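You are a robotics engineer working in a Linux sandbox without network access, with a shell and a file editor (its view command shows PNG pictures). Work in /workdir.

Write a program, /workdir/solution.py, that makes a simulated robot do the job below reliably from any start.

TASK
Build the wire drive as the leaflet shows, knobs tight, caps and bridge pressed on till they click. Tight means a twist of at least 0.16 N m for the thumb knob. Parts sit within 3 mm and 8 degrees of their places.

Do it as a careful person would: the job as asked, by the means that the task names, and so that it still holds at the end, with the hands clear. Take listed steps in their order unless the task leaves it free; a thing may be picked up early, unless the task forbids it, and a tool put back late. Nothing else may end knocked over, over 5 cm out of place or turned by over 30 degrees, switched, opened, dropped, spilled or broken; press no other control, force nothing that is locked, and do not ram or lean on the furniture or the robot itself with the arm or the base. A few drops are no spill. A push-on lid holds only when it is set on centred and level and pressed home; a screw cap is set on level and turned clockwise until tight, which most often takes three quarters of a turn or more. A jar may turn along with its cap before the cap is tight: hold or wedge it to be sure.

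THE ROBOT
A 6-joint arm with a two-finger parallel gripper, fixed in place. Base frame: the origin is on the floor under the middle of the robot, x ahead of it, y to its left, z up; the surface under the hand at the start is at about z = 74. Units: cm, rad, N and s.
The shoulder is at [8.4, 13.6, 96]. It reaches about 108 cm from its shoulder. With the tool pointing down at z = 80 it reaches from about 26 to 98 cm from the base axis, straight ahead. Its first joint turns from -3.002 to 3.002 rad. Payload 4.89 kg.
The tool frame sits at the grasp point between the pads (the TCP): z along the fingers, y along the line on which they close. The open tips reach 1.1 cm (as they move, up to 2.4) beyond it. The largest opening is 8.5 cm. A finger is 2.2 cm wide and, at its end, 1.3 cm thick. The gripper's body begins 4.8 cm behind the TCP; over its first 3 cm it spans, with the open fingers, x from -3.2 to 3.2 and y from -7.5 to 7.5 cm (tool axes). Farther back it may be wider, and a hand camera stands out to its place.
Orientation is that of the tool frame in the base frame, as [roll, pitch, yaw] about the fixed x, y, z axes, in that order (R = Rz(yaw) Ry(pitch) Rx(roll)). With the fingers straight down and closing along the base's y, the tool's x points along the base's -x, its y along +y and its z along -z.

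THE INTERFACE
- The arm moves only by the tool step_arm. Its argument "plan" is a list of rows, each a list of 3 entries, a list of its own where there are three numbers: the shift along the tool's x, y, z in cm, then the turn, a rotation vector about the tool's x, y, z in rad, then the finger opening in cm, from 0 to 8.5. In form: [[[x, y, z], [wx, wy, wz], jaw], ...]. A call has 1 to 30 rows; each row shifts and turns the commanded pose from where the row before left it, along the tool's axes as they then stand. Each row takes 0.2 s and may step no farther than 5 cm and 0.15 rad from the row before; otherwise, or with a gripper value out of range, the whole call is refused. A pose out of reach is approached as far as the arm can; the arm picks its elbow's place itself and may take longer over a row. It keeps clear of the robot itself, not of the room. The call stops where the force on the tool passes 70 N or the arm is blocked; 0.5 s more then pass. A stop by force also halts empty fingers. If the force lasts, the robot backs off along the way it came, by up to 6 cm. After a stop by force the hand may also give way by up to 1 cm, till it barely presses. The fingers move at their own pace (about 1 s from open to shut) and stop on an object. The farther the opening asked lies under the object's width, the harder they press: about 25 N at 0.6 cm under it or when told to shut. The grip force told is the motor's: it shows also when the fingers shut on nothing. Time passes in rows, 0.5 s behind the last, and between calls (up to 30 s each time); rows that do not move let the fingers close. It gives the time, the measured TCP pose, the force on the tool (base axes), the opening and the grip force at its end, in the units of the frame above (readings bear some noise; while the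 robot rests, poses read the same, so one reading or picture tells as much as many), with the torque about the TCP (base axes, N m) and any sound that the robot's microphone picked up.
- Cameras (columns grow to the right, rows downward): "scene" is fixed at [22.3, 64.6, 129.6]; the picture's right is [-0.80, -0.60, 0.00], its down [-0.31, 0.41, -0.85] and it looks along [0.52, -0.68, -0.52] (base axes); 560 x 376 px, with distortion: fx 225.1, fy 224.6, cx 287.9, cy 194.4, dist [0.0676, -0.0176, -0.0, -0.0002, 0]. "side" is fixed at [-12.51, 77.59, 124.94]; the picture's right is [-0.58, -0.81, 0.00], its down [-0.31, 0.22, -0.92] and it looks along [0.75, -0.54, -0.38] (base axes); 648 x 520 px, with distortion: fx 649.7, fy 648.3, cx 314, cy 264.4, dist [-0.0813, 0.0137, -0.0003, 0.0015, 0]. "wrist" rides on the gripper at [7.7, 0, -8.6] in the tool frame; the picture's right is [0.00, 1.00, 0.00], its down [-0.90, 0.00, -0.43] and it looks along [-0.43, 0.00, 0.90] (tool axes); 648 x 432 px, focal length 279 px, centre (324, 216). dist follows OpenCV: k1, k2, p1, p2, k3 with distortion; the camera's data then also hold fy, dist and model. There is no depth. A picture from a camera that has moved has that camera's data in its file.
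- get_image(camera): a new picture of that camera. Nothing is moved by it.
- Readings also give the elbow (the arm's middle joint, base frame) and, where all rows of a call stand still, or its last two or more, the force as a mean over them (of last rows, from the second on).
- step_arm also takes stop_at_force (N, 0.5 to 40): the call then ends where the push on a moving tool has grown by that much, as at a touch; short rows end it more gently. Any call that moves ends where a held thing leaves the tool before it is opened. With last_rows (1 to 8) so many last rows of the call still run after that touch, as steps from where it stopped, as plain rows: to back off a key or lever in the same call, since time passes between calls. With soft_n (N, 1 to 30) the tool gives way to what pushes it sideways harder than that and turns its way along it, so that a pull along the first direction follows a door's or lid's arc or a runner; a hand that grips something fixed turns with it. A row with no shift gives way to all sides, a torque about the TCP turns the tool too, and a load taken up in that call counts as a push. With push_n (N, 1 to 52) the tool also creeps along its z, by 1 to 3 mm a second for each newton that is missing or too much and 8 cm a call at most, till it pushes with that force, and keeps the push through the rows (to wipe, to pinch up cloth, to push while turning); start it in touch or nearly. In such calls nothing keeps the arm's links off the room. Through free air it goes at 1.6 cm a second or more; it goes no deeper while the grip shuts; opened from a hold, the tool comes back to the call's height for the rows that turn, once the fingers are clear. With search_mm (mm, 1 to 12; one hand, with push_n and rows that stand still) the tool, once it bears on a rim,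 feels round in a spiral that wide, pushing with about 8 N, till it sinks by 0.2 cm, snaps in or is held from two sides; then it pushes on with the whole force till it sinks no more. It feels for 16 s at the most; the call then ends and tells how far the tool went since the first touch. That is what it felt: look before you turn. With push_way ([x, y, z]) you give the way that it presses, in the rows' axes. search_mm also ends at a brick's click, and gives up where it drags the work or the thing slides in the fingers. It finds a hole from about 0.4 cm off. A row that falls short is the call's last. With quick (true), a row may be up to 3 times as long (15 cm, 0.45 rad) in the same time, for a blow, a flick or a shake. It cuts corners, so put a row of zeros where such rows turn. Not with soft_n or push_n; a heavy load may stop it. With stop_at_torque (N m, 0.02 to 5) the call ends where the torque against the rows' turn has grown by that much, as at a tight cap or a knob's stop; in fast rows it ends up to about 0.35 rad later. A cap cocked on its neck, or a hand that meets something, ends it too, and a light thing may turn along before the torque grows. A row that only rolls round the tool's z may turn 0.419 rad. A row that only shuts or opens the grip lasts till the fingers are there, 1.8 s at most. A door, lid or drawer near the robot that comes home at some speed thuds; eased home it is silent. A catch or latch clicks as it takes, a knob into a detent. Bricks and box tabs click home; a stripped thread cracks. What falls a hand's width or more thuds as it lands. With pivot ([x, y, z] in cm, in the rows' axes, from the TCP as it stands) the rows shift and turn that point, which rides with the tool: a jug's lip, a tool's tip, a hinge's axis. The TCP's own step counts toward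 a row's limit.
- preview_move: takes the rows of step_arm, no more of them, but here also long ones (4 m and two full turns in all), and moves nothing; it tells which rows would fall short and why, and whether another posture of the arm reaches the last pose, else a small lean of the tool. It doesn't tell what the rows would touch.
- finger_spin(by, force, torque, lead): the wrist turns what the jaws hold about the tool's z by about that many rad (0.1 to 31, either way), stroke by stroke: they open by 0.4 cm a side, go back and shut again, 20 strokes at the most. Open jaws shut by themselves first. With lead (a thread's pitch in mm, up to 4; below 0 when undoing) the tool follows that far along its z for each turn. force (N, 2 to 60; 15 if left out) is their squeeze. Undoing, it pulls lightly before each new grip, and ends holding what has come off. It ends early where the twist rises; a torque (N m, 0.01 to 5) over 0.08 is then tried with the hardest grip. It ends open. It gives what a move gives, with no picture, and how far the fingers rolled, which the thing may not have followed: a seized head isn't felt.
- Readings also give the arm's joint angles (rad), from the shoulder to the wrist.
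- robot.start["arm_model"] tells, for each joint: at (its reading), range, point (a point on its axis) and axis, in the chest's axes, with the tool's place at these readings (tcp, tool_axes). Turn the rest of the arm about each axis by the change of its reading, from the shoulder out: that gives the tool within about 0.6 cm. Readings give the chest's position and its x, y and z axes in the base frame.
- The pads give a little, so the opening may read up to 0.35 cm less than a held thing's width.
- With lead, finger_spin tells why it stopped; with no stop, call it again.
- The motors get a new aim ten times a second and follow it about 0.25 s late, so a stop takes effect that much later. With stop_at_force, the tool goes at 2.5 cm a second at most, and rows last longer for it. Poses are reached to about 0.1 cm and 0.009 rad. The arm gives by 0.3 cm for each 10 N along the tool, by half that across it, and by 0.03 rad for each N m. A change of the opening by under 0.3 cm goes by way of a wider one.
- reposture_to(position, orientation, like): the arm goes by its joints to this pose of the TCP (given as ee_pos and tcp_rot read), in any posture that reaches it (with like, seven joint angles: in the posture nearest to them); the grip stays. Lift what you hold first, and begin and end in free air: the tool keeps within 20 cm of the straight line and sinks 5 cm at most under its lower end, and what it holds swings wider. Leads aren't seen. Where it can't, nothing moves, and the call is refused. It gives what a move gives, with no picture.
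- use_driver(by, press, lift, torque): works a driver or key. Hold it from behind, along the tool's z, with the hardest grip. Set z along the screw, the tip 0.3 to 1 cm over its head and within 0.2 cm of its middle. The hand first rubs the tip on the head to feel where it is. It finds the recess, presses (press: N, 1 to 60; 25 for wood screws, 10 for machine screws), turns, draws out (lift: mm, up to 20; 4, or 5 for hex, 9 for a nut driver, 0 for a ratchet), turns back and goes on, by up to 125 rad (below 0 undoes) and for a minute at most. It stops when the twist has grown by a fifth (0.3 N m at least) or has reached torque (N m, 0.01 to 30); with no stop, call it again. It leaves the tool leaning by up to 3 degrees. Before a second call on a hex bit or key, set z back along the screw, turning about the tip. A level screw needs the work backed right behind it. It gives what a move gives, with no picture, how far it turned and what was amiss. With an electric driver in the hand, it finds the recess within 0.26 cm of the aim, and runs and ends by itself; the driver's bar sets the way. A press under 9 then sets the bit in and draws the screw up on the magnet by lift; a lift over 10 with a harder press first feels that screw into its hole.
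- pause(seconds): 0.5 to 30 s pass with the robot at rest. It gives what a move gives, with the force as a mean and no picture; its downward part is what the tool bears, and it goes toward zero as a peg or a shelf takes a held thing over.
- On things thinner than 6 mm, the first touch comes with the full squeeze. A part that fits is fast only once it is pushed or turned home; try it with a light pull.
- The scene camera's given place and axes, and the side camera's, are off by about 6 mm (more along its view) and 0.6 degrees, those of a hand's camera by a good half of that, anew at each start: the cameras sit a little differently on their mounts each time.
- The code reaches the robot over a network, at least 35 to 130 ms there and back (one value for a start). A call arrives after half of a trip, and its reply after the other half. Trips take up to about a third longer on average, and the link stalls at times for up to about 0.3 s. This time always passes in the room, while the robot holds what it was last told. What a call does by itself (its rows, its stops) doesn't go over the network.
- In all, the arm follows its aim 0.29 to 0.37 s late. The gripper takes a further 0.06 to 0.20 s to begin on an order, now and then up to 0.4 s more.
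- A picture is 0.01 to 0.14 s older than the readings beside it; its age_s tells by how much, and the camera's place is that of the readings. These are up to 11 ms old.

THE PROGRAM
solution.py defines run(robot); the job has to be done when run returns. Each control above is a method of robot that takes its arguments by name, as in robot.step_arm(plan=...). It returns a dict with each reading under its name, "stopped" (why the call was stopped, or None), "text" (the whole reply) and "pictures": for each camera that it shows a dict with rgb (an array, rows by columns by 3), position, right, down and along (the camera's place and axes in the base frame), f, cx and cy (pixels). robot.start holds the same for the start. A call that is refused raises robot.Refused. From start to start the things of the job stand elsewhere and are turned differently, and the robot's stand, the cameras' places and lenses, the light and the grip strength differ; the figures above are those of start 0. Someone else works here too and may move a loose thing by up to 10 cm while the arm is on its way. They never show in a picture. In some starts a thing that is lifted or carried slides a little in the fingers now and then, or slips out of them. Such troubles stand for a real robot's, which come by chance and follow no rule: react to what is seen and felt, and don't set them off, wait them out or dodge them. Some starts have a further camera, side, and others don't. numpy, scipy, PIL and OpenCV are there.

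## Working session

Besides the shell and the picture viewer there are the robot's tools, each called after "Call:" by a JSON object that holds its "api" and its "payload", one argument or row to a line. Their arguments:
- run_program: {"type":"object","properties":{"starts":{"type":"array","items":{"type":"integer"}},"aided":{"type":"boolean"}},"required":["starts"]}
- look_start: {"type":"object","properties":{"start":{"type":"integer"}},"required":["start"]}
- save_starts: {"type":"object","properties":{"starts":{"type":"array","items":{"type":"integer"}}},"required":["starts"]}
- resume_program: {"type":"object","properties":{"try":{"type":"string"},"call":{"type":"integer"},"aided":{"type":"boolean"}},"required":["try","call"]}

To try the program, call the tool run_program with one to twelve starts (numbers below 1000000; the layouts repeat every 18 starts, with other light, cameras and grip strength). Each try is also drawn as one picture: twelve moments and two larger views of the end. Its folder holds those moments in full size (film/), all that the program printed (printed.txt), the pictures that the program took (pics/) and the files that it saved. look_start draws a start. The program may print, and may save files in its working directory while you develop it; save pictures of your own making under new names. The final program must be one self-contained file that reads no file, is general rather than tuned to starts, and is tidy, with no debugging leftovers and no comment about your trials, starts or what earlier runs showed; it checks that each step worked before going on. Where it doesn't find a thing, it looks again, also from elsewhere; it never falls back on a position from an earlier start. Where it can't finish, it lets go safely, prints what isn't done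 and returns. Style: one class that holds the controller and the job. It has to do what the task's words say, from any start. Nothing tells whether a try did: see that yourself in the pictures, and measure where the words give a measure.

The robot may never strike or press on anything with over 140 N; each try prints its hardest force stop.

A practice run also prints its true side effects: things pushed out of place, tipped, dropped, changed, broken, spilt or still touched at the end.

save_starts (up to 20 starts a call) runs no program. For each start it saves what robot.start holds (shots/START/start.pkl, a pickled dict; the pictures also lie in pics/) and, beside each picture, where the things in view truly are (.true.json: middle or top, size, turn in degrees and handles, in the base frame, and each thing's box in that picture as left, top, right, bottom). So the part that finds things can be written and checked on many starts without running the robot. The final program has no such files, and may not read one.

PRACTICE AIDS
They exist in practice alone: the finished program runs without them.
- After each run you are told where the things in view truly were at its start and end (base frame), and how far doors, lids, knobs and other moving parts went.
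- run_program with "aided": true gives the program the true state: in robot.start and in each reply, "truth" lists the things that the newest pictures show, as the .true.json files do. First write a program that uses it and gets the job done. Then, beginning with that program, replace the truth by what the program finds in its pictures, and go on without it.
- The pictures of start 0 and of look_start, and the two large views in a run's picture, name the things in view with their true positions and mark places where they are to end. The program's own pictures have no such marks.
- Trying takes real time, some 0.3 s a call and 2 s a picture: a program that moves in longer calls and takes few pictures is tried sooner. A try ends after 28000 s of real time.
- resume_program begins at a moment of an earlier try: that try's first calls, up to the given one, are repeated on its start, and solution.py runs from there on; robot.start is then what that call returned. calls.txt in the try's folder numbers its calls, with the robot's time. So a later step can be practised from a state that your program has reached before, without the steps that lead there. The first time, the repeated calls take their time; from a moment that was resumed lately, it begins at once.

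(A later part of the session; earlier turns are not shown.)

```bash
cd /workdir/dev; cat p3_motion.py p4_look.py
```

```text
CRUISE = 9.0
CLOSE = 28.0
STAND_OFF = 6.0
KNOB_TWIST = 0.22
ALL_ROUND = (-2.1, 0, 2.1)


class Trouble(Exception):
    """A step that did not work out."""


class WireDriveBuilder:
    """The arm's controller and the job."""

    def __init__(self, robot):
        self.robot = robot
        self.clicked = False
        self.read(robot.start)
        self.aim = self.hand.copy()
        self.jaw = 8.5
        self.mount = np.eye(4)
        self.bench = 74.0
        self.measure_arm(robot.start)
        self.tone = None
        self.housing = None
        self.leaflet = None
        self.seats = seats()
        self.ground = None
        self.work_views = []
        self.loose = []
        self.mounted = []
        self.upset = []
        self.used_grips = []
        self.held = None
        self.lost_at = None
        self.searches = 0

    # ------------------------------------------------------------ the arm

    def measure_arm(self, start):
        """Takes the link lengths from the arm's model."""
        arm = start["arm_model"]
        points, across = np.array(arm["point"]), np.array(arm["axis"][1])
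        along_tool = np.array(arm["axis"][6])
        wrist = points[6] + along_tool * ((points[5] - points[6]) @ along_tool)

        def link(a, b):
            return np.linalg.norm(b - a - across * ((b - a) @ across))

        self.arm = Record(base=points[0] + start["chest position"], offset=(wrist - points[0]) @ across,
                          plane=(points[4] - points[0]) @ across, upper=link(points[1], points[3]),
                          fore=link(points[3], points[4]), wrist=link(points[4], wrist),
                          hand=np.linalg.norm(arm["tcp"] - wrist))

    def posture(self, hand):
        """The arm's first and last joint, its spare reach and the places of its wrist for a pose of the tool."""
        arm, along = self.arm, hand[:3, 2]
        wrist = hand[:3, 3] - arm.hand * along
        x, y, _ = wrist - arm.base
        swing = np.arctan2(y, x) - np.arcsin(min(1, arm.offset / np.hypot(x, y)))
        across = np.array([-np.sin(swing), np.cos(swing), 0])
        ahead = unit(np.cross(along, across))
        knee = wrist - arm.wrist * ahead
        stretch = np.linalg.norm(knee - arm.offset * across - arm.base)
        roll = np.arctan2(np.cross(-ahead, hand[:3, 0]) @ along, -ahead @ hand[:3, 0])
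        return Record(swing=swing, roll=roll, spare=min(arm.upper + arm.fore - stretch, stretch - 14),
                      joints=np.array([wrist - 9 * -along, wrist, knee, knee - (arm.offset - arm.plane) * across]))

    def reachable(self, hand, spare=1.0):
        posture = self.posture(hand)
        return posture.spare > spare and abs(posture.roll) < 2.85

    def read(self, reply):
        self.reply = reply
        self.hand = pose(reply["ee_pos"], Rotation.from_euler("xyz", reply["tcp_rot"]).as_rotvec())
        self.opening = reply["width"]
        self.clicked |= "snap" in reply["text"]
        return reply

    def send(self, rows, **options):
        """Runs rows and keeps track of the commanded pose, which the arm only approaches."""
        for first in range(0, len(rows), 30):
            self.read(self.robot.step_arm(plan=rows[first:first + 30], **options))
            if self.reply["stopped"]:
                break
        for shift, turn, _ in rows:
            self.aim = self.aim @ pose(shift, turn)
        astray = rotvec(self.hand @ inverse(self.aim))
        self.aim = pose(turn=astray * (0.3 if np.linalg.norm(astray) < 0.009 else 1)) @ self.aim
        self.aim[:3, 3] = self.hand[:3, 3]
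        if self.held and (self.opening < self.held.width - 0.45 or "left the tool" in (self.reply["stopped"] or "")):
            self.lose(self.held.kind, self.hand[:3, 3], "slipped out of the fingers")
        return self.reply

    def lose(self, kind, place, what):
        """Notes that a part now lies somewhere near a place, any way up."""
        self.held, self.lost_at = None, place
        self.upset.append(kind)
        raise Trouble(f"the {kind.name} {what}")

    def coordinates(self, hand):
        """Place, yaw and lean, with the yaw unwound to suit the last joint's range."""
        yaw, lean = yaw_and_lean(hand)
        posture = self.posture(hand)
        near = posture.swing - posture.roll
        return np.r_[hand[:3, 3], near + wrap(yaw - near), lean]

    def rows_through(self, goals, stride):
        rows, last, here = [], self.aim, self.coordinates(self.aim)
        for goal in goals:
            there = self.coordinates(goal)
            way = there - here
            count = int(max(np.linalg.norm(way[:3]) / stride, (abs(way[3]) + np.linalg.norm(way[4:])) / 0.14)) + 1
            for step in range(1, count + 1):
                point = here + way * step / count
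                hand = hand_pose(point[:3], point[3], point[4:])
                change = inverse(last) @ hand
                rows.append([change[:3, 3].tolist(), rotvec(change).tolist(), self.jaw])
                last = hand
            here = there
        return rows

    def still(self, count):
        return [[[0, 0, 0], [0, 0, 0], self.jaw]] * count

    def move(self, *goals, jaw=None, stride=4.8, rest=0, **options):
        if jaw is not None:
            self.jaw = float(np.clip(jaw, 0, 8.5))
        return self.send(self.rows_through(goals, stride) + self.still(rest), **options)

    def servo(self, goal, tolerance, tries=5):
        """Corrects the pose until it is within a tolerance sideways."""
        for _ in range(tries):
            off = inverse(goal) @ self.hand
            if np.hypot(*off[:2, 3]) < tolerance and abs(off[2, 3]) < 0.12 and np.linalg.norm(rotvec(off)) < 0.007:
                break
            self.move(goal, stop_at_force=12)

    def picture(self):
        return make_view(self.robot.get_image(camera="wrist")["pictures"]["wrist"], self.mount, self.opening)

    def viewpoint(self, target, distance, yaw, lean=(0, 0), aside=0.0):
        """The pose of the tool that shows a target above the fingers, or aside of that and so at a slant."""
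        hand = hand_pose((0, 0, 0), yaw, lean)
        return shifted(hand, np.array(target) - apply(hand @ CAMERA, distance * unit(np.array([aside, -0.24, 1]))))

    def survey_poses(self, turn):
        """Poses in three arcs round the shoulder from which the camera sees all that is within reach."""
        poses = []
        for radius, lean, bearings in ((46, -0.25, (-0.4, 0.25, 0.9)), (60, 0.0, (0.95, 0.5, 0.05, -0.4)),
                                       (76, 0.2, (-0.45, -0.1, 0.25, 0.6, 0.9))):
            for bearing in np.add(bearings, turn):
                out = np.array([np.cos(bearing), np.sin(bearing)])
                place = np.r_[self.arm.base[:2] + radius * out, self.bench + 33]
                poses.append(hand_pose(place, bearing, lean * out[::-1] * (1, -1)))
        return poses

    # ------------------------------------------------------------ keeping clear

    def fixtures(self):
        """The shapes and poses of the housing, the leaflet and the parts that are mounted."""
        things = [(HOUSING, self.housing), (HOUSING_FOOT, self.housing), (LEAFLET_STAND, self.leaflet)]
        return [thing for thing in things if thing[1] is not None] + [(seat.kind, seat.frame) for seat in self.mounted]

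    def things(self, without=None):
        return self.fixtures() + [(part.kind, part.frame) for part in self.loose if part is not without]

    def obstacles(self, without=None):
        return np.vstack([apply(frame, shape.points) for shape, frame in self.things(without)])

    def clearance(self, hand, opening, points):
        """The least gap between points and the gripper, or between points or the bench and the wrist."""
        local, joints = apply(inverse(hand), points), self.posture(hand).joints
        near = (np.abs(local[:, :2]) < 13).all(1) & (local[:, 2] < 5)
        high = points[points[:, 2] > joints[:, 2].min() - 10]
        wrist = np.linalg.norm(high[:, None] - joints, axis=2).min(initial=joints[:, 2].min() - self.bench) - 7
        return min(wrist, gap_to(hand_boxes(opening), local[near]))

    def over(self, hand):
        """A pose at travelling height, above another as nearly as the arm can."""
        low = lowest(hand, self.jaw)
        if self.held:
            low = min(low, apply(hand @ self.held.frame, self.held.kind.corners)[:, 2].min())
        hand = raised(hand, max(0, self.bench + CRUISE - low))
        inward = unit((self.arm.base - hand[:3, 3]) * (1, 1, 0))
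        return next((shifted(hand, inward * by) for by in np.arange(0, 15, 0.5)
                     if self.posture(shifted(hand, inward * by)).spare > 0.3), hand)

    def path_gap(self, way):
        """The least gap between the leaflet and the hand, with what it holds, along a way."""
        points, gaps = apply(self.leaflet, LEAFLET_STAND.points), []
        for start, end in zip(map(self.coordinates, way), map(self.coordinates, way[1:])):
            count = 2 + int(np.linalg.norm((end - start) * (1, 1, 1, 10, 20, 20)) / 3)
            for point in np.linspace(start, end, count):
                hand = hand_pose(point[:3], point[3], point[4:])
                gaps.append(self.clearance(hand, self.jaw, points))
                if self.held:
                    corners = apply(self.held.frame, self.held.kind.corners)
                    gaps.append(gap_to([np.c_[corners.min(0), corners.max(0)]], apply(inverse(hand), points)))
        return min(gaps)

    def travel(self, goal, jaw=None):
        """Goes up, across and down to a pose, passing in front of the leaflet."""
        if jaw is not None:
            self.jaw = jaw
        start, end = self.over(self.aim), self.over(goal)
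        way = [start, end]
        if self.leaflet is not None:
            enough = min(3, self.path_gap([start, start]) - 0.3, self.path_gap([end, end]) - 0.3)
            for lane in np.arange(max(start[0, 3], end[0, 3]), 45, -4):
                if self.path_gap(way) >= enough:
                    break
                way = [start, *(shifted(hand, (min(0, lane - hand[0, 3]), 0, 0)) for hand in (start, end)), end]
        return self.move(*way, goal, stride=2.4 if self.held else 4.8, rest=1)

    # ------------------------------------------------------------ looking

    def look_from(self, hands):
        views = []
        for hand in hands:
            self.travel(hand, jaw=0)
            views.append(self.picture())
        return views

    def survey(self):
        """Finds the housing and the leaflet, calibrates the camera on the housing and lists the parts."""
        views = []
        self.move(raised(self.aim, max(0, self.bench + 33 - self.aim[2, 3])), jaw=0)
        for turn in (0.0, 0.2, -0.2):
            views += self.look_from(self.survey_poses(turn))
            self.tone = bench_tone(views)
            for view in views:
                view.colours = colours(view, self.tone)
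            self.housing, self.leaflet = find_housing(views, self.bench), find_leaflet(views, self.bench)
            if self.housing is not None and self.leaflet is not None:
                break
        if self.housing is None:
            raise Trouble("the housing was not found")
        views += self.measure_housing()
        views = [make_view(view.picture, self.mount, view.opening) for view in views]
        if self.leaflet is not None:
            self.leaflet = refine(views, LEAFLET, self.leaflet, (1, 1, 0, 0, 0, 0.1), widths=(3, 2, 1.2, 0.8))
        for seat in self.seats:
            seat.frame = self.housing @ seat.place
        self.study(views)
        self.ground = ConvexHull(self.obstacles()[:, :2]).equations
        self.work_views = self.look_at_work()

    def measure_housing(self):
        hands = [self.viewpoint(apply(self.housing, (x, 0, 0)), distance, yaw_of(self.housing) + PI / 2 + yaw, lean)
                 for x, distance, yaw, lean in ((0, 32, 0, (0, 0)), (-6, 19, -1.4, (0, 0)), (0, 26, -2.4, (0, 0)),
                                                (4, 22, -0.7, (0, -0.3)), (-5, 21, 0, (0.35, 0)),
                                                (5, 21, 0.4, (-0.35, 0)), (6, 19, 1.6, (0, 0)), (0, 24, 2.6, (0, 0)))]
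        views = self.look_from(hand for hand in hands
                               if self.reachable(hand) and self.clearance(hand, 0, self.obstacles()) > 2.5)
        self.housing, self.mount = calibrate(views, self.housing, self.mount)
        if agreement(views, HOUSING, self.housing) < 0.35:
            raise Trouble("the housing could not be measured")
        self.bench = self.housing[2, 3] - HOUSING_HEIGHT
        return views

    def study(self, views):
        """Brings the list of loose parts up to date with new pictures."""
        fixtures = self.fixtures()
        for view in views:
            view.colours, view.open = colours(view, self.tone), view.free.copy()
        for shape, frame in fixtures:
            rule_out(views, shape, frame)
        doubtful = []
        for part in self.loose:
            near = showing(views, middle_of(part), part.kind.radius)
            match, sight = overlap(near, part.kind, part.frame)
            closer = near and distance_to(near[0], middle_of(part)) < min(CLOSE, 0.75 * part.distance)
            if sight > 0.7 and (match < 0.65 or closer) and not part.examined:
                doubtful.append((part, near))
            else:
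                rule_out(views, part.kind, part.frame)
        kinds = [kind for kind in KINDS if any(seat.kind is kind for seat in self.open_seats())]
        found = find_parts(views, self.bench, kinds, self.upset, fixtures)
        for part, near in doubtful:
            if any(np.linalg.norm(middle_of(new) - middle_of(part)) < 2.5 for new in found):
                self.forget(part)
            else:
                self.remeasure(part, near)
        self.loose += found

    def remeasure(self, part, views):
        """Fits a known part to the edges in new pictures, or forgets it if it is no longer there."""
        frame = settle(views, part.kind, part.frame, self.fixtures(), 0.5)
        distance = distance_to(views[0], middle_of(part))
        if agreement(views, part.kind, frame, self.fixtures()) < 0.55:
            self.forget(part)
        elif distance < max(CLOSE, part.distance):
            part.frame, part.distance = frame, distance

    def forget(self, part):
        self.loose = [other for other in self.loose if other is not part]

    def open_seats(self):
        return [seat for seat in self.seats if seat not in self.mounted]

    def look_at(self, spot, distance, bearings, slant=0.55):
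        """Pictures of a spot at a slant, from those bearings that the arm can take, counted from its own."""
        out, points, hands = unit((spot - self.arm.base)[:2]), self.obstacles(), []
        for bearing in np.arctan2(out[1], out[0]) + np.array(bearings):
            tries = (self.viewpoint(spot, distance + back, bearing, lean * out[::-1] * (1, -1), aside)
                     for lean, aside, back in product((0, 0.25, 0.5, -0.3), (slant, -slant), (0, 5, 10)))
            hands += islice((hand for hand in tries if self.reachable(hand) and self.clearance(hand, 0, points) > 2), 1)
        return self.look_from(hands)

    def look_at_work(self):
        """Pictures of the whole housing, from the same four places each time."""
        return self.look_at(apply(self.housing, (0, 0, 1)), 27, (-2.35, -0.8, 0.8, 2.35), slant=0.5)

    def look_closely(self, spot):
        """Pictures of a spot from three sides and from above."""
        return self.look_at(spot, 21, ALL_ROUND) + self.look_at(spot, 24, (0,), slant=0)

    def examine(self, part):
        """Tells from close by whether a supposed part on the bench is one, and which way up it lies."""
        spot = middle_of(part)
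        views = self.look_closely(spot)
        self.forget(part)
        self.study(views)
        if views and all(np.linalg.norm(middle_of(other) - spot) > 2 for other in self.loose):
            self.loose.append(part)
            self.remeasure(part, views)
        for other in self.loose:
            if np.linalg.norm(middle_of(other) - spot) < 3:
                other.examined = True
                if other.kind.symmetry > 2 and abs(other.frame[2, 2]) < 0.5:
                    other.frame = fit_any_way(views, other.kind, turned_over(other.kind, other.frame), self.fixtures())

    def pin_down(self, kind, frames):
        """A part at any slant near one of some poses, measured from close by, or None."""
        views, others = self.look_closely(apply(frames[0], kind.middle)), self.things()
        frame = fit_any_way(views, kind, frames, others)
        mark = agreement(views, kind, frame, others)
        return Record(kind=kind, frame=frame, mark=1 + mark, distance=0, examined=True) if mark > 0.68 else None

    def find_fallen(self, kind, views):
        """Looks for a part on or against the housing, where pictures of the work have changed."""
        others = self.things()
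        fits = [fit_freely(views, kind, frame, others) for frame in filling_poses(views, kind, self.housing)]
        marks = [min(0.6, changed_share(views, kind, fit)) + agreement(views, kind, fit, others) for fit in fits]
        best = fits[np.argmax(marks)]
        gap = KDTree(self.obstacles()).query(apply(best, kind.points))[0].min()
        if max(marks) > 0.95 and (gap < 0.6 or apply(best, kind.middle)[2] > self.housing[2, 3]):
            part = self.pin_down(kind, turned_over(kind, best))
            if part:
                self.loose.append(part)

    def search_housing(self, kind):
        """Looks whether a part fell onto the housing, or knocked a guide out of its pocket. Gives the pictures."""
        views = self.look_at_work()
        mark_changes(self.work_views, views, self.housing)
        for view in views:
            view.colours = colours(view, self.tone)
        self.find_fallen(kind, views)
        for seat in [seat for seat in self.mounted if seat.kind in GUIDES]:
            self.mounted.remove(seat)
            if self.attempt(self.inspect, seat, views):
                self.mounted.append(seat)
            elif self.missing(seat.kind):
                self.find_fallen(seat.kind, views)
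        return views

    def missing(self, kind):
        return sum(part.kind is kind for part in self.loose) < sum(seat.kind is kind for seat in self.open_seats())

    def search_views(self, kind):
        """Pictures from round the place where a part was lost, and then of the whole bench from ever new places."""
        if self.lost_at is not None:
            spot, self.lost_at = np.r_[self.lost_at[:2], self.bench], None
            if (np.abs(apply(inverse(self.housing), spot)[:2]) < (24, 16)).all():
                yield self.search_housing(kind)
            yield self.look_at(spot, 30, ALL_ROUND)
            yield self.look_at(spot, 42, (-1, 1))
        self.upset.append(kind)
        self.searches += 1
        self.loose = [part for part in self.loose if part.examined or part.kind.colour != kind.colour]
        yield self.look_from(self.survey_poses(wrap(0.17 * self.searches, 0.45)))
        yield self.search_housing(kind)

    def search(self, kind):
        for views in self.search_views(kind):
            known = list(self.loose)
            self.study(views)
            for part in sorted(self.loose, key=lambda part: -part.mark):
                if part.kind is kind and part in self.loose and part not in known:
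                    self.examine(part)
                    if not self.missing(kind):
                        break
            if not self.missing(kind):
                return
        raise Trouble(f"the {kind.name} was not found")
```

```bash
cd /workdir/dev; cat p5_pick.py p6_mount.py p8_run.py
```

```text
    # ------------------------------------------------------------ picking up

    def room_for(self, hand, width, points, tight=False):
        """The widest opening with which the hand can come to a pose, and a mark for how much room it has."""
        if not (self.reachable(hand) and self.reachable(backed(hand, STAND_OFF), 0.5)):
            return None
        for margin, least in [(1.4, 0.3), (1.0, 0.3), (0.7, 0.3)] + [(0.5, 0.05)] * tight:
            gap = self.clearance(hand, width + margin, points)
            if gap > least:
                gap = min(gap, self.clearance(backed(hand, STAND_OFF / 2), width + margin, points))
                return Record(opening=width + margin, mark=margin + min(gap, 1.0)) if gap > least else None
        return None

    def plan_mounting_grip(self, part, seat):
        """The best way to take an upright part so that it can go straight to its seat, or None."""
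        if part.frame[2, 2] < 0.99:
            return None
        points, plans = self.obstacles(part), []
        for grip in seat.grips:
            if not self.reachable(seat.frame @ grip):
                continue
            for turn in np.arange(part.kind.symmetry) * 2 * PI / part.kind.symmetry:
                frame = part.frame @ pose(turn=turn)
                plan = self.room_for(frame @ grip, seat.width, points)
                if plan:
                    rolls = [self.posture(hand).roll for hand in (self.aim, frame @ grip, seat.frame @ grip)]
                    plan.mark -= 0.1 * abs(rolls[1] - rolls[0]) + 0.05 * abs(rolls[2] - rolls[1])
                    plan.mark -= max(0, np.abs(rolls[1:]).max() - 2.3)
                    plan.turn, plan.grip, plan.width = pose(turn=turn), grip, seat.width
                    plan.flat, plan.rest = part.kind in FLAT_SIDED, None
                    plans.append(plan)
        return max(plans, key=lambda plan: plan.mark, default=None)

    def other_grips(self, part):
        """All poses of the hand, upright or leaning, in which it can close on a part as it lies."""
        own, floor = apply(part.frame, part.kind.points), apply(part.frame, part.kind.corners)[:, 2].min()
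        for pinch in part.kind.pinches:
            across, square = part.frame[:3, :3] @ pinch.axis, pose(apply(part.frame, pinch.point))
            if abs(across[2]) > 0.6:
                continue
            sideways = unit(np.cross(across, (0, 0, -1)))
            square[:3, :3] = np.c_[sideways, across, np.cross(sideways, across)]
            wide = own[np.abs((own - square[:3, 3]) @ across) > pinch.width / 2 + 0.08]
            reach, fingers = finger_reach(pinch.width), finger_boxes(pinch.width + 0.3)
            for lean, offset in product(np.linspace(-0.96, 0.96, 13), (0, 0.5, -0.5, 0.85, -0.85)):
                for depth in (0.8, 0.6, 0.45, 0.3, 0.15):
                    hand = square @ pose(turn=(0, lean, 0)) @ pose((offset, 0, depth - reach))
                    if lowest(hand, pinch.width + 0.7) > floor + 0.25 \
                            and gap_to(fingers, apply(inverse(hand), wide)) > 0.12:
                        lever = abs(np.cross(middle_of(part) - square[:3, 3], across)[2])
                        mark = depth - 0.6 * abs(offset) - abs(lean) - abs(across[2]) - 0.05 * lever
                        yield Record(hand=hand, pinch=pinch, mark=mark)
                        if middle_of(part)[2] < self.housing[2, 3] - 0.8:
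                            break

    @staticmethod
    def best_rest(part, grip):
        """The most upright rest to which a grip can bring a part, or None.

        A squat part may be let go a little above the bench and at a slant, short of the turn that it needs.
        """
        kind, found = part.kind, []
        for rest in kind.rests:
            up, size = part.frame[:3, :3] @ rest[2, :3], np.ptp(apply(rest, kind.corners), axis=0)
            axis, angle = unit(np.cross(up, (0, 0, 1))), np.arccos(np.clip(up[2], -1, 1))
            gain, squat = 5 * (rest[2, 2] - part.frame[2, 2]), min(1.3, size[:2].min() / size[2])
            for short in np.arange(0, min(angle, squat) / 3 + 0.01, 0.1) if angle < 2.2 else ():
                slanted = lying(kind, pose(turn=axis * (angle - short)) @ part.frame)
                hand = slanted @ inverse(part.frame) @ grip.hand
                fall = max(0, 0.15 - lowest(hand, grip.pinch.width + 1))
                if hand[2, 2] < -0.5 and fall < 0.9 * squat:
                    found.append(Record(rest=lying(kind, pose(turn=axis * angle) @ part.frame), slanted=slanted,
                                        mark=gain + 3 * (gain > 1) - 4 * short - 4 * fall - hand[2, 2]))
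        return max(found, key=lambda choice: choice.mark, default=None)

    def shifting_grips(self, part):
        """The grips with which a part can be put down again, the best first. One that was used before counts less."""
        grips = []
        for grip in self.other_grips(part):
            plan = self.best_rest(part, grip)
            if plan:
                plan.turn, plan.grip = np.eye(4), inverse(part.frame) @ grip.hand
                plan.width, plan.flat = grip.pinch.width, grip.pinch.flat
                plan.mark += grip.mark - 0.7 * sum(np.abs(plan.grip - used).max() < 0.5 for used in self.used_grips)
                grips.append(plan)
        return sorted(grips, key=lambda grip: -grip.mark)

    def plan_shifting_grip(self, part, grips):
        """The best of some grips for a part that is too far, too hemmed in or toppled, or None."""
        points, plans = self.obstacles(part), []
        near = points[np.linalg.norm(points - middle_of(part), axis=1) < part.kind.radius + 2.5][::3]
        for grip in grips:
            if any(plan.mark > grip.mark + 2.1 for plan in plans) or len(plans) == 40:
                break
            hand = part.frame @ grip.grip
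            room = gap_to(finger_boxes(grip.width + 0.5), apply(inverse(hand), near)) > 0 \
                and self.room_for(hand, grip.width, points, tight=True)
            if room and lowest(hand, room.opening) > self.bench + 0.15:
                effort = 0.05 * abs(self.posture(hand).roll) + 0.15 * np.linalg.norm(rotvec(inverse(self.aim) @ hand))
                plans.append(Record(**{**vars(grip), "opening": room.opening, "mark": grip.mark + room.mark - effort}))
        return max(plans, key=lambda plan: plan.mark, default=None)

    def choose(self, seat):
        """A loose part for a seat and a plan for taking it. One that lies on the housing comes first."""
        parts = sorted((part for part in self.loose if part.kind is seat.kind), key=lambda part: -part.mark)
        parts = [part for part in parts if middle_of(part)[2] > self.bench + 1.6] \
            or parts[:sum(other.kind is seat.kind for other in self.open_seats())]
        parts.sort(key=lambda part: np.linalg.norm(middle_of(part) - self.aim[:3, 3]))
        for planner in (lambda part: self.plan_mounting_grip(part, seat),
                        lambda part: self.plan_shifting_grip(part, self.shifting_grips(part))):
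            for part in parts:
                plan = planner(part)
                if plan:
                    return part, plan
        self.forget(parts[0])
        if parts[0].examined:
            self.nudge(parts[0])
        self.lose(seat.kind, middle_of(parts[0]), "lay where the fingers could not take it")

    def nudge(self, part):
        """Drags a hemmed-in part toward free space, under the tips of the shut fingers."""
        points, own = self.obstacles(), apply(part.frame, part.kind.points)
        tree, chance, drags = KDTree(points), np.random.default_rng(), []
        tops, body = own[own[:, 2] > own[:, 2].max() - 0.1], own[own[:, 2] > own[:, 2].min() + 0.3][::4]
        for top, way in zip(chance.choice(tops, 400), chance.choice(ring(3, 0), 400)):
            hand = hand_pose(top + (0, 0, finger_reach(0) - 0.1), chance.uniform(-PI, PI))
            steps = np.outer(np.linspace(0, 1, 7), way)
            if self.reachable(raised(hand, STAND_OFF)) and self.reachable(shifted(hand, way)) \
                    and all(self.clearance(shifted(hand, step), 0, points) > 0.1 for step in steps[::2]):
                drags.append((sum((tree.query(body + step)[0] < 0.25).sum() for step in steps), hand, way))
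        if drags:
            _, hand, way = min(drags, key=lambda drag: drag[0])
            self.travel(raised(hand, 1.5), jaw=0)
            self.move(raised(hand, -0.5), stride=0.15, stop_at_force=3)
            self.move(shifted(self.aim, way - (0, 0, 0.15)), stride=0.3, stop_at_force=10)
            self.move(raised(self.aim, 3), stride=1)

    def fetch(self, seat):
        """Looks closely at a part for a seat and takes it, first shifting or righting it if need be."""
        kind, seen_from = seat.kind, np.eye(4)
        for _ in range(16):
            if self.missing(kind):
                self.search(kind)
            part, plan = self.choose(seat)
            stand = backed(part.frame @ plan.turn @ plan.grip, STAND_OFF)
            off, seen_from = inverse(stand) @ seen_from, np.eye(4)
            if kind in self.upset and not part.examined:
                self.lost_at = middle_of(part)
                self.examine(part)
            elif np.linalg.norm(off[:3, 3]) > 1.2 or np.linalg.norm(rotvec(off)) > 0.3 or part.distance > CLOSE + 5:
                self.travel(stand, jaw=plan.opening)
                self.look_over(part)
                seen_from = self.hand
            else:
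                self.grasp(part, plan)
                if plan.rest is None:
                    return
                self.used_grips.append(plan.grip)
                self.set_down(seat, plan.rest, plan.slanted)
        raise Trouble(f"no good hold was found on the {kind.name}")

    def look_over(self, part):
        """Measures a part from close by and notes what has changed round it."""
        view, self.lost_at = self.picture(), middle_of(part)
        if part.examined or part.distance < CLOSE:
            self.remeasure(part, [view])
        self.study([view])
        if part in self.loose and part.distance > CLOSE:
            self.remeasure(part, [view])

    def grasp(self, part, plan):
        hand = part.frame @ plan.turn @ plan.grip
        self.move(backed(hand, STAND_OFF - 1), jaw=plan.opening)
        self.move(hand, stride=0.5, stop_at_force=6)
        self.forget(part)
        if (inverse(hand) @ self.hand)[2, 3] < -0.35:
            self.lose(part.kind, middle_of(part), "was not where the fingers came down")
        self.servo(hand, 0.12, 2)
        self.move(jaw=plan.width - 1.0, rest=1)
        if abs(self.opening - plan.width) > 0.3 or self.reply["grip_force"] < 10:
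            self.move(jaw=plan.opening, rest=1)
            self.lose(part.kind, middle_of(part), "was not between the fingers")
        off = inverse(self.hand) @ hand
        within = pose((off[0, 3], 0, off[2, 3]), rotvec(off) * (0, 1, 0) if plan.flat else rotvec(off))
        self.held = Record(kind=part.kind, frame=within @ inverse(plan.grip), width=self.opening, flat=plan.flat,
                           origin=part)
        view = self.picture()
        self.held.shape = traced(view, part.kind, view.hand @ self.held.frame)
        self.move(raised(self.aim, 1.5), stride=1)

    def release(self, margin=0.6):
        """Opens a little and draws back along the fingers."""
        width, self.held = self.opening, None
        self.move(jaw=width + margin, rest=1)
        self.move(backed(self.aim, 3), stride=1)

    def free_spots(self, kind, points):
        """Spots of the bench between the things on it and well within reach, the clearest and nearest first."""
        spots = block(np.arange(36, 100, 2.0), np.arange(-50, 80, 2.0), (self.bench,))
        spots = spots[(spots[:, :2] @ self.ground[:, :2].T + self.ground[:, 2]).max(1) < -2]
        reach = np.linalg.norm((spots - self.arm.base)[:, :2], axis=1)
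        spots = spots[(reach > 48) & (reach < 88 - kind.radius)]
        room = KDTree(points[:, :2]).query(spots[:, :2])[0]
        cost = np.linalg.norm(spots - self.hand[:3, 3], axis=1) - 12 * np.minimum(room, max(kind.radius + 2, 7))
        return spots[np.argsort(cost)][:150]

    def free_place(self, seat, rest, slanted):
        """The held part where it can next be taken well, or else where it came from, and the hand that puts it there."""
        kind, points, upright = self.held.kind, self.obstacles(), rest[2, 2] > 0.99
        grips = [] if upright else self.shifting_grips(Record(kind=kind, frame=raised(rest, self.bench)))
        righting = [grip for grip in grips if grip.rest[2, 2] > rest[2, 2] + 0.2][:12]
        now = yaw_of(self.hand @ self.held.frame @ inverse(slanted))
        for spot, turn in product(self.free_spots(kind, points), (0, 0.8, -0.8, 1.6, -1.6, 2.4, -2.4, PI)):
            part = Record(kind=kind, frame=pose(spot, now + turn) @ rest, mark=2, distance=np.inf, examined=False)
            hand = pose(spot, now + turn) @ slanted @ inverse(self.held.frame)
            if self.reachable(hand, 3) and self.reachable(backed(hand, STAND_OFF), 3) \
                    and self.reachable(self.over(hand)) and self.clearance(hand, self.opening + 1, points) > 1:
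                plan = self.plan_mounting_grip(part, seat) or self.plan_shifting_grip(part, righting)
                if plan and plan.mark > 1.5 or not (upright or righting):
                    return part, hand
        return self.held.origin, self.held.origin.frame @ inverse(self.held.frame)

    def set_down(self, seat, rest, slanted):
        """Puts the held part on the bench, to be taken anew."""
        part, hand = self.free_place(seat, rest, slanted)
        least = max(-0.8, self.bench + 0.15 - lowest(hand, self.opening + 1))
        self.travel(raised(hand, max(least, 0) + 1.5))
        self.move(raised(hand, least), stride=0.2, stop_at_force=3)
        self.loose.append(part)
        self.release(1.0)

    # ------------------------------------------------------------ mounting

    def check_hold(self):
        """Measures how far the part has slid down in the fingers; False if it no longer sits as it was taken."""
        held, view = self.held, self.picture()
        about, supposed = backed(view.hand, 0.6 - finger_reach(self.opening)), view.hand @ held.frame
        yaw = 0 if held.flat or held.kind.symmetry == ROUND else 0.02
        tilt = 0.06 if held.kind.radius > 3 else 0
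        slid = sweep([view], held.shape, raised(supposed, -0.4), (0, 0, 0.6, 0, tilt, 0), about=about, count=17)
        fits = [refine([view], held.shape, supposed, (0.005, 0.01, 0.01, 0, 0, yaw), about=about),
                refine([view], held.shape, slid, (0.005, 0.01, 0.3, 0, tilt / 6, yaw), about=about)]
        marks = [agreement([view], held.shape, fit) for fit in fits]
        held.frame = inverse(view.hand) @ fits[int(marks[1] > marks[0] + 0.17)]
        return max(marks) > 0.45

    def height(self, seat):
        """How high the held part stands over its seat."""
        return (inverse(seat.frame) @ self.hand @ self.held.frame)[2, 3]

    def is_down(self, seat):
        return self.clicked and seat.kind in SNAPPING or self.height(seat) < seat.depth + 0.17

    def descend(self, seat, force):
        stop = seat.depth if seat.kind is PRESSURE_ROLL else seat.depth - 0.4
        self.move(raised(self.aim, stop - self.height(seat)), stride=0.13, stop_at_force=force)

    def ease_down(self, seat):
        """Shifts the hand so that the held part no longer binds sideways, and lowers it further."""
        force = np.array(self.send(self.still(2))["ft_force"])
        self.move(shifted(self.aim, np.clip(force, -8, 8) * (0.02, 0.02, 0)))
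        self.descend(seat, 9)

    def twist(self, seat, way):
        """Turns the held part about its own z under a light push, till it sinks or its far end has gone a way.

        The pivot is put beyond the part's axis to make up for the give of the arm.
        """
        top, turn = self.height(seat), self.held.frame[:3, 2] * np.sign(way) * 0.033 / seat.kind.radius
        for _ in range(round(abs(way) / 0.1)):
            self.read(self.robot.step_arm(plan=[[[0, 0, 0], turn.tolist(), self.jaw]] * 3, push_n=3.5,
                                          pivot=(self.held.frame[:3, 3] * (1.9, 1.9, 1)).tolist()))
            self.aim = self.hand.copy()
            if self.height(seat) < top - 0.16:
                return True
        return False

    def lower(self, seat):
        """Lowers the held part onto its seat, feeling for the way where it meets a rim; True once it is down."""
        self.servo(raised(seat.frame @ inverse(self.held.frame), seat.entry + 0.25), 0.05)
        self.descend(seat, 8)
        if not self.is_down(seat) and self.height(seat) > seat.entry - 0.25:
            self.send(self.still(3), push_n=8, search_mm=3)
        if not self.is_down(seat) and self.height(seat) < seat.entry + 0.2:
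            if seat.kind not in RED_ARMS or self.height(seat) > 0.6:
                self.ease_down(seat)
            if seat.kind.symmetry < ROUND and seat.kind not in SNAPPING:
                off_stop = np.sign(seat.place[0, 3] * (0.37 - self.height(seat))) or 1
                for way in (0.4, -0.8, 0.8):
                    if not self.is_down(seat) and self.twist(seat, way * off_stop):
                        self.ease_down(seat)
        return self.is_down(seat) or seat.kind in SNAPPING and self.height(seat) < seat.entry - 0.25

    def insert(self, seat):
        self.clicked = False
        self.travel(raised(seat.frame @ inverse(self.held.frame), seat.entry + 1.5))
        for _ in range(2):
            if not self.check_hold():
                break
            if self.lower(seat):
                return
            self.move(raised(self.aim, seat.entry + 1 - self.height(seat)), stride=0.6, rest=1)
        raise Trouble(f"the {seat.kind.name} did not go onto its seat")

    def press_home(self, seat):
        for force in (10, 14, 18):
            if self.clicked:
                return
            self.send(self.still(5), push_n=force)
        if not self.clicked:
            raise Trouble(f"the {seat.kind.name} did not click")

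    def screw_tight(self, seat):
        """Turns the knob till it is tight, and tells by how many radians the fingers rolled."""
        place, self.held, rolled = apply(seat.frame, (0, 0, inverse(self.held.frame)[2, 3] + 0.4)), None, 0
        for _ in range(5):
            self.read(self.robot.finger_spin(by=20, force=15, torque=KNOB_TWIST, lead=1))
            self.aim, self.jaw = self.hand.copy(), seat.width + 1.2
            rolled += self.reply["fingers rolled"]
            if "twist" in (self.reply["stopped"] or ""):
                return rolled
            if self.opening < seat.width - 0.6:
                self.lose(KNOB, place, "left its stud")
            self.servo(hand_pose(place, yaw_and_lean(self.hand)[0]), 0.08)
        raise Trouble("the thumb knob did not come tight")

    def inspect(self, seat, views):
        """Checks in pictures, and in doubt from close by, that a part is on its seat. Else it is to be taken again."""
        kind, others = seat.kind, self.things()
        lean = 0.12 if kind.radius > 4.5 else 0
        frame = sweep(views, kind, raised(seat.frame, 0.4), (0, 0, 0.7, 0, lean, lean), others, seat.frame, 13)
        frame = refine(views, kind, frame, (0.03, 0.03, 0.3, 0.02, max(lean, 0.02), lean), others, seat.frame)
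        if is_home(seat, frame) and agreement(views, kind, frame, others) > 0.65:
            return
        part = self.pin_down(kind, [seat.frame, frame])
        if part is None:
            self.lose(kind, seat.frame[:3, 3], "is not on its seat")
        if not is_home(seat, part.frame):
            self.loose.append(part)
            raise Trouble(f"the {kind.name} is not down on its seat")

    def mount_part(self, seat):
        """One step of the leaflet. A click or a long run of the thread proves it; else the camera has to."""
        self.fetch(seat)
        self.insert(seat)
        if seat.kind is KNOB:
            proven = self.screw_tight(seat) > 28
            self.move(backed(self.aim, 3), stride=1)
        else:
            if seat.kind in SNAPPING:
                self.press_home(seat)
            proven = seat.kind in SNAPPING
            self.release()
        self.move(backed(self.aim, 2.5), rest=1)
        views = self.look_at_work()
        if not proven:
            self.inspect(seat, views)
        if seat is self.open_seats()[0]:
            self.work_views = views
        self.mounted.append(seat)
        self.used_grips = []

    def recover(self, seat):
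        """Comes clear of the work and puts down what the hand still holds."""
        if self.held:
            self.move(raised(self.aim, 4), stride=1)
            level = self.hand @ self.held.frame
            rest = self.held.kind.rests[0] if level[2, 2] > 0.95 else lying(self.held.kind, level)
            self.set_down(seat, rest, rest)
        else:
            self.move(backed(self.aim, 4), stride=1)

    def attempt(self, step, *arguments):
        """Runs a step and tells whether it worked."""
        try:
            step(*arguments)
        except (Trouble, self.robot.Refused) as trouble:
            print(trouble)
            return False
        return True

    def build(self):
        surveyed = any(self.attempt(self.survey) for _ in range(2))
        while surveyed and self.open_seats() and self.open_seats()[0].tries < 8:
            seat = self.open_seats()[0]
            seat.tries += 1
            if not self.attempt(self.mount_part, seat):
                self.attempt(self.recover, seat)
        self.attempt(self.move, raised(self.over(self.aim), 6))
        left = [seat.kind.name for seat in self.open_seats()]
        print("Not mounted: " + ", ".join(left) if left else "The wire drive is built.")


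def run(robot):
    WireDriveBuilder(robot).build()
```

```bash
cd /workdir/dev; cat tail_log.py; echo ------; cat tail_fall.py; echo ------; cat ld.py; echo -----; cat ev.sh; echo ----; cat x1.py; echo; cat mk.sh; nproc
```

```text
# ======== development logging ========
import pickle, time, functools, traceback
np.set_printoptions(suppress=True, linewidth=250, precision=2)
LOG=open('log.txt','w'); DEPTH=[0]; B=[None]
def log(*a): print(' '*DEPTH[0]+' '.join(str(x) for x in a),file=LOG,flush=True)
def short(x):
    if isinstance(x,Record):
        if hasattr(x,'entry'): return f'<{x.kind.name} {x.place[0,3]:.1f}>'
        if hasattr(x,'kind'): return f'<{x.kind.name} {apply(x.frame,x.kind.middle).round(1)} up{x.frame[2,2]:.1f} m{getattr(x,"mark",0):.2f}>'
        if hasattr(x,'name'): return x.name
        if hasattr(x,'picture'): return f'pic{x.picture.get("n")}'
        return '{'+' '.join(f'{k}={v:.2f}' for k,v in vars(x).items() if isinstance(v,float))+'}'
    if isinstance(x,(list,tuple)): return '['+' '.join(short(y) for y in x[:20])+']'
    if isinstance(x,np.ndarray): return str(x[:3,3].round(1) if x.ndim==2 else x.round(1))
    return f'{x:.2f}' if isinstance(x,float) else str(x)
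class Link:
    def __init__(s,robot): s.r=robot; s.start=robot.start; s.n=0; s.truth=[]; s.Refused=robot.Refused
    def __getattr__(s,name):
        def call(**k):
            r=getattr(s.r,name)(**k); s.n+=1; b=B[0]
            if name=='get_image':
                s.truth=r.get('truth',[]); p=r['pictures'][k['camera']]; p['n']=s.n
                PICS[s.n]=dict(opening=b.opening,hand=b.hand,held=b.held and (b.held.kind.name,b.held.frame.copy()),truth=s.truth)
            elif 'pivot' in k: pass
            elif r.get('stopped') or 'heard' in r or 'out of reach' in r['text'] or set(k)-{'plan','stop_at_force'}:
                h=''
                if b.held and getattr(b,'cur',None):
                    hand=pose(r["ee_pos"],Rotation.from_euler("xyz",r["tcp_rot"]).as_rotvec()); h=(inverse(b.cur.frame)@hand@b.held.frame)[:3,3]
                st=(r.get('stopped') or '')
                st='touch' if 'changed by as much' in st else st[:110]
                log('.',s.n,name,{a:v for a,v in k.items() if a!='plan'},h,'F',r['ft_force'],'w',r['width'],st,[l[:150] for l in r['text'].split('\n') if l.split(':')[0] not in ('time','ee_pos','tcp_rot','ft_force','wrist_torque','width','grip_force','joint angles','elbow','chest position','chest axes','stops so far','stopped','mean force') and not l.startswith(('joints allow','stopped in'))] or '')
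            return r
        return call
PICS={}
def truth_of(b,kind,near):
    T=[t for t in b.robot.truth if t['name']==kind.name]
    return min(T,key=lambda t:np.linalg.norm(np.array(t['centre'])-near)) if T else None
def truth_off(b,kind,frame,ref):
    c=apply(frame,(kind.corners.min(0)+kind.corners.max(0))/2); t=truth_of(b,kind,c)
    if not t: return ''
    a=np.degrees(wrap(np.radians(t['yaw']+90*(kind is TENSIONER))-yaw_of(frame),2*PI/kind.symmetry))
    return f"TRUE{ref[:3,:3].T@(np.array(t['centre'])-c)} yaw{a if kind.symmetry<ROUND else 0:.0f} tilt{t['tilt']}"
_agreement=agreement; MARKS=[]
def agreement(*a,**k):
    MARKS.append(_agreement(*a,**k)); return MARKS[-1]
SNAPS={}
def snap(b):
    d={k:v for k,v in vars(b).items() if k in 'aim jaw mount bench tone housing leaflet ground lost_at searches used_grips'.split()}
    d['arm']=vars(b.arm); d['loose']=[{**vars(p),'kind':KINDS.index(p.kind)} for p in b.loose]
    d['work']=[v.picture['n'] for v in b.work_views]
    d['mounted']=[b.seats.index(x) for x in b.mounted]; d['upset']=[KINDS.index(k) for k in b.upset]
    SNAPS[b.robot.n]=pickle.dumps(d); pickle.dump(SNAPS,open('snaps.pkl','wb'))
def restore(b,d):
    vars(b).update(d); b.arm=Record(**d['arm']); b.loose=[Record(**{**p,'kind':KINDS[p['kind']]}) for p in d['loose']]
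    b.mounted=[b.seats[i] for i in d['mounted']]; b.upset=[KINDS[i] for i in d['upset']]
    for x in b.seats: x.frame=b.housing@x.place
    b.work_views=[make_view(p,b.mount,0) for p in d['work']]
    if b.ground is None: b.ground=ConvexHull(np.vstack([b.obstacles()[:,:2],block((45,92),(-35,65),(0,))[:,:2]])).equations
    pickle.dump(dict(housing=b.housing,leaflet=b.leaflet,mount=b.mount,tone=b.tone),open('cal.pkl','wb'))
def wrapm(name):
    f=getattr(WireDriveBuilder,name)
    def g(b,*a,**k):
        if name=='mount_part': snap(b); b.cur=a[0]; log('#',b.robot.n,short(a),'t',b.reply['time'],'cpu',round(time.process_time()))
        if name in('search','recover','examine','search_housing','nudge'): log(name,b.robot.n,short(a))
        if name=='set_down': log(name,'up',a[1][2,:3])
        before=list(b.loose); h0=b.held and b.held.frame.copy(); DEPTH[0]+=1
        try: r=f(b,*a,**k)
        except Trouble as e:
            if not hasattr(e,'told'): e.told=1; log('!!',b.robot.n,name,e,b.hand[:3,3],'t',b.reply['time'],b.reply['stopped'])
            raise
        finally: DEPTH[0]-=1
        if name=='study':
            new=[p for p in b.loose if p not in before]; gone=[p for p in before if p not in b.loose]
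            same=[(p,q) for p in new for q in gone if p.kind is q.kind and np.linalg.norm(middle_of(p)-middle_of(q))<0.4]
            new=[p for p in new if all(p is not x for x,_ in same)]; gone=[p for p in gone if all(p is not x for _,x in same)]
            if new or gone: log('study',short(a[0][:1]),'+',short(new) if len(new)<8 else f'{len(new)} minmark {min(p.mark for p in new):.2f} odd '+str([(k.name,n) for k in KINDS if (n:=sum(p.kind is k for p in b.loose)-sum(x.kind is k for x in b.open_seats()))]),'-',short(gone))
        if name=='survey': log('housing',b.housing[:3,3],b.mount[:3,3]); pickle.dump(dict(housing=b.housing,leaflet=b.leaflet,mount=b.mount,tone=b.tone),open('cal.pkl','wb'))
        if name=='grasp': log('grasp t',b.reply['time'],short(a[0]),short(a[1]),'lean',np.linalg.norm(yaw_and_lean(b.hand)[1]).round(2),'' if a[1].rest is None else ('pinch',inverse(a[1].grip)[:3,:3].T[:,1].round(1),apply(a[1].grip,(0,0,finger_reach(a[1].width))).round(1)),'w',b.opening,b.reply['grip_force'],truth_off(b,a[0].kind,a[0].frame,b.hand))
        if name=='check_hold': log('hold',b.robot.n,r,np.array(MARKS[-2:]),(b.held.frame-h0)[:3,3],rotvec(b.held.frame@inverse(h0)),truth_off(b,b.held.kind,b.hand@b.held.frame,b.hand))
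        if name=='examine': log('examined',[(short(p),p.frame[2,:3],truth_off(b,p.kind,p.frame,np.eye(4))) for p in b.loose if p not in before and p.examined])
        if name in('lower','twist','ease_down'): log(name,r,(inverse(b.cur.frame)@b.hand@b.held.frame)[:3,3],b.reply['ft_force'])
        if 0 and name in('lower','twist'): log(name,r,(inverse(a[0].frame)@b.hand@b.held.frame)[:3,3])
        if name=='inspect': log('inspect',short(a[0]),round(MARKS[-1],2),truth_off(b,a[0].kind,a[0].frame,b.housing))
        if name=='pin_down': log('pin_down',b.robot.n,round(MARKS[-1],2),r and (short(r),apply(inverse(b.housing),middle_of(r)).round(1),np.degrees(np.arccos(min(1,r.frame[2,2]))).round(),truth_off(b,r.kind,r.frame,np.eye(4))))
        return r
    setattr(WireDriveBuilder,name,g)
for n in 'mount_part search set_down recover study survey grasp check_hold lower twist seating fetch insert press_home screw_tight examine inspect ease_down pin_down search_housing nudge'.split():
    if hasattr(WireDriveBuilder,n): wrapm(n)
def run(robot):
    b=WireDriveBuilder(Link(robot)); B[0]=b
    try: MAIN(b)
    except Exception: log(traceback.format_exc()); raise
    finally:
        log('END',len(b.mounted),'t',b.reply['time'],'cpu',round(time.process_time())); pickle.dump(PICS,open('pics.pkl','wb'))
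def MAIN(b): b.build()
------
def MAIN(b):
    rng=np.random.default_rng(int(abs(b.robot.start['pictures']['wrist']['rgb'].sum()))%100000)
    todo=[b.seats[i] for i in rng.choice(16,NDROP,replace=False)]; real=b.insert
    def insert(seat):
        if seat in todo:
            todo.remove(seat)
            h=seat.frame@inverse(b.held.frame); h[:2,3]=apply(b.housing,(rng.uniform(-11,11),rng.uniform(-4,4),0))[:2]
            b.travel(b.over(pose(h[:3,3],rng.uniform(-.5,.5))@pose(-h[:3,3])@h))
            b.held=None; b.move(jaw=b.opening+1.5,rest=2); b.picture()
            log('DROPPED',[(apply(inverse(b.housing),t['centre']).round(1),t['tilt']) for t in b.robot.truth if t['name']==seat.kind.name])
            b.lose(seat.kind,b.hand[:3,3],'test drop')
        real(seat)
    b.insert=insert
    b.build()
NDROP=5
------
from dbg import *
import core as G, os
def run(r):
    d=glob.glob(f'/workdir/runs/{r}*')[0]
    R=G.Record(d=d,cal=pickle.load(open(d+'/cal.pkl','rb')),pics=pickle.load(open(d+'/pics.pkl','rb')))
    R.files=dict(zip(sorted(R.pics),sorted(f for f in glob.glob(d+'/pics/*_wrist.png') if '/000_' not in f)))
    def view(n):
        v=G.make_view(loadpic(R.files[n]),R.cal['mount'],R.pics[n]['opening']); v.info=R.pics[n]; v.n=n; return v
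    R.view=view; return R
def builder(R,call):
    class Rb: start=pickle.load(open('/workdir/shots/0/start.pkl','rb'))
    b=G.WireDriveBuilder(Rb); d=pickle.loads(pickle.load(open(R.d+'/snaps.pkl','rb'))[call])
    vars(b).update(d); b.arm=G.Record(**d['arm']); b.loose=[G.Record(**{**p,'kind':G.KINDS[p['kind']]}) for p in d['loose']]
    b.mounted=[b.seats[i] for i in d['mounted']]; b.upset=[G.KINDS[i] for i in d['upset']]; b.hand=b.aim.copy()
    for x in b.seats: x.frame=b.housing@x.place
    return b
-----
#!/bin/bash
# ev.sh run : only the eventful lines
for d in /workdir/runs/$1*; do echo "== $d"; awk '
/^#/{h=$0;next}
/!!|search|study|twist [TN]|push_n|lower False|hold.*False|END|Traceback|Error|retake|mark=0.[0-5]|off=0.[2-9]|off=[1-9]|hold.*\] \[.* 0\.[2-9][0-9]*\] \[|force on the tool/{ if(h!=""){print h;h=""} print }' $d/log.txt | grep -v 'minmark' | sed -e 's/stopped in row [0-9]*: //; s/; the commanded pose.*//; s/step_arm //' | cut -c1-${2:-170}; done
----
from w4 import *
from core import *
import time
class Rb: start=pickle.load(open('/workdir/shots/0/start.pkl','rb')); Refused=KeyError
for i,(r,R,c,k,t) in enumerate(cases()):
  for f in glob.glob(f'/tmp/fall_{i}_*.pkl'):
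    if i not in (1,6,13,14,20,26): continue
    t0=time.time(); b=WireDriveBuilder(Rb); b.housing=R.cal['housing']; b.leaflet=R.cal['leaflet']; b.bench=b.housing[2,3]-3
    for s in b.seats: s.frame=b.housing@s.place
    b.mounted=b.seats[:{'67':0,'68':5,'69':9,'70':12}[r[-2:]]]
    if i in (13,14): b.mounted.pop(1)
    p=Record(kind=KINDS[int(f[:-4].split('_')[-1])],frame=pickle.load(open(f,'rb')))
    g=b.shifting_grips(p); t1=time.time(); p2=b.plan_shifting_grip(p,g)
    print(i,p.kind.name,apply(inverse(b.housing),middle_of(p)).round(1),len(g),f't{t1-t0:.0f} {time.time()-t1:.0f}',p2 and (round(p2.mark,1),p2.width,round(p2.opening,1),apply(p2.grip,(0,0,finger_reach(p2.width))).round(1)),flush=True)

#!/bin/bash
# mk.sh tailfile : solution.py = core + dev tail
cd /workdir/dev; cat p1_*.py p2_*.py p2b_*.py p[3-8]_*.py > core.py; cat core.py "$@" > ../solution.py
2
```

```bash
cd /workdir; ls runs/023_start91 runs/023_start91/film; ls runs/023_start91/pics | tail -5; cat dev/x2.py; echo ----; cat dev/x3.py
```

```text
runs/023_start91:
cal.pkl
calls.txt
film
film.png
log.txt
pics
pics.pkl
printed.txt
snaps.pkl
solution.py

runs/023_start91/film:
00_0s.png
01_32s.png
02_113s.png
03_234s.png
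04_329s.png
05_460s.png
06_673s.png
07_972s.png
08_1317s.png
09_1623s.png
10_1913s.png
11_2237s.png
849_wrist.png
851_wrist.json
851_wrist.png
853_wrist.json
853_wrist.png
from ld import *
R=run('022_start91'); ns=[n for n in sorted(R.pics) if 270<n<346]; ims=[]
for n in ns:
    T=[t for t in R.pics[n]['truth'] if t['name']=='thumb knob' and t['centre'][2]<77]
    if not T: continue
    v=R.view(n); t=T[0]; d=G.distance_to(v,np.array(t['centre']))
    if d<23:
        p=G.project(v,np.array(t['centre'])); x,y=int(np.clip(p[0]-60,0,528)),int(np.clip(p[1]-45,0,342))
        ims.append(label(cv2.resize(gam(v.image,0.7)[y:y+90,x:x+120,::-1].copy(),None,fx=2,fy=2),f"{n} {t['centre'][:2]} {t['yaw']}"))
sheet(ims[:15],5)
----
from ld import *
from core import *
from ld import run
import time
R=run('022_start91'); b=builder(R,263); 
for ns in ((274,276,278,280),(293,295,297,299),(315,317,319,321)):
    V=[R.view(n) for n in ns]; b.loose=[]; b.look_closely=lambda s:V; t=time.time()
    b.examine(Record(kind=KNOB,frame=pose((57.5,13,74))@KNOB.rests[1],examined=False,distance=30,mark=1))
    for p in b.loose: print(short if 0 else p.kind.name,middle_of(p).round(2),p.frame[:3,2].round(2),round(agreement(V,p.kind,p.frame),2),round(time.time()-t))
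```

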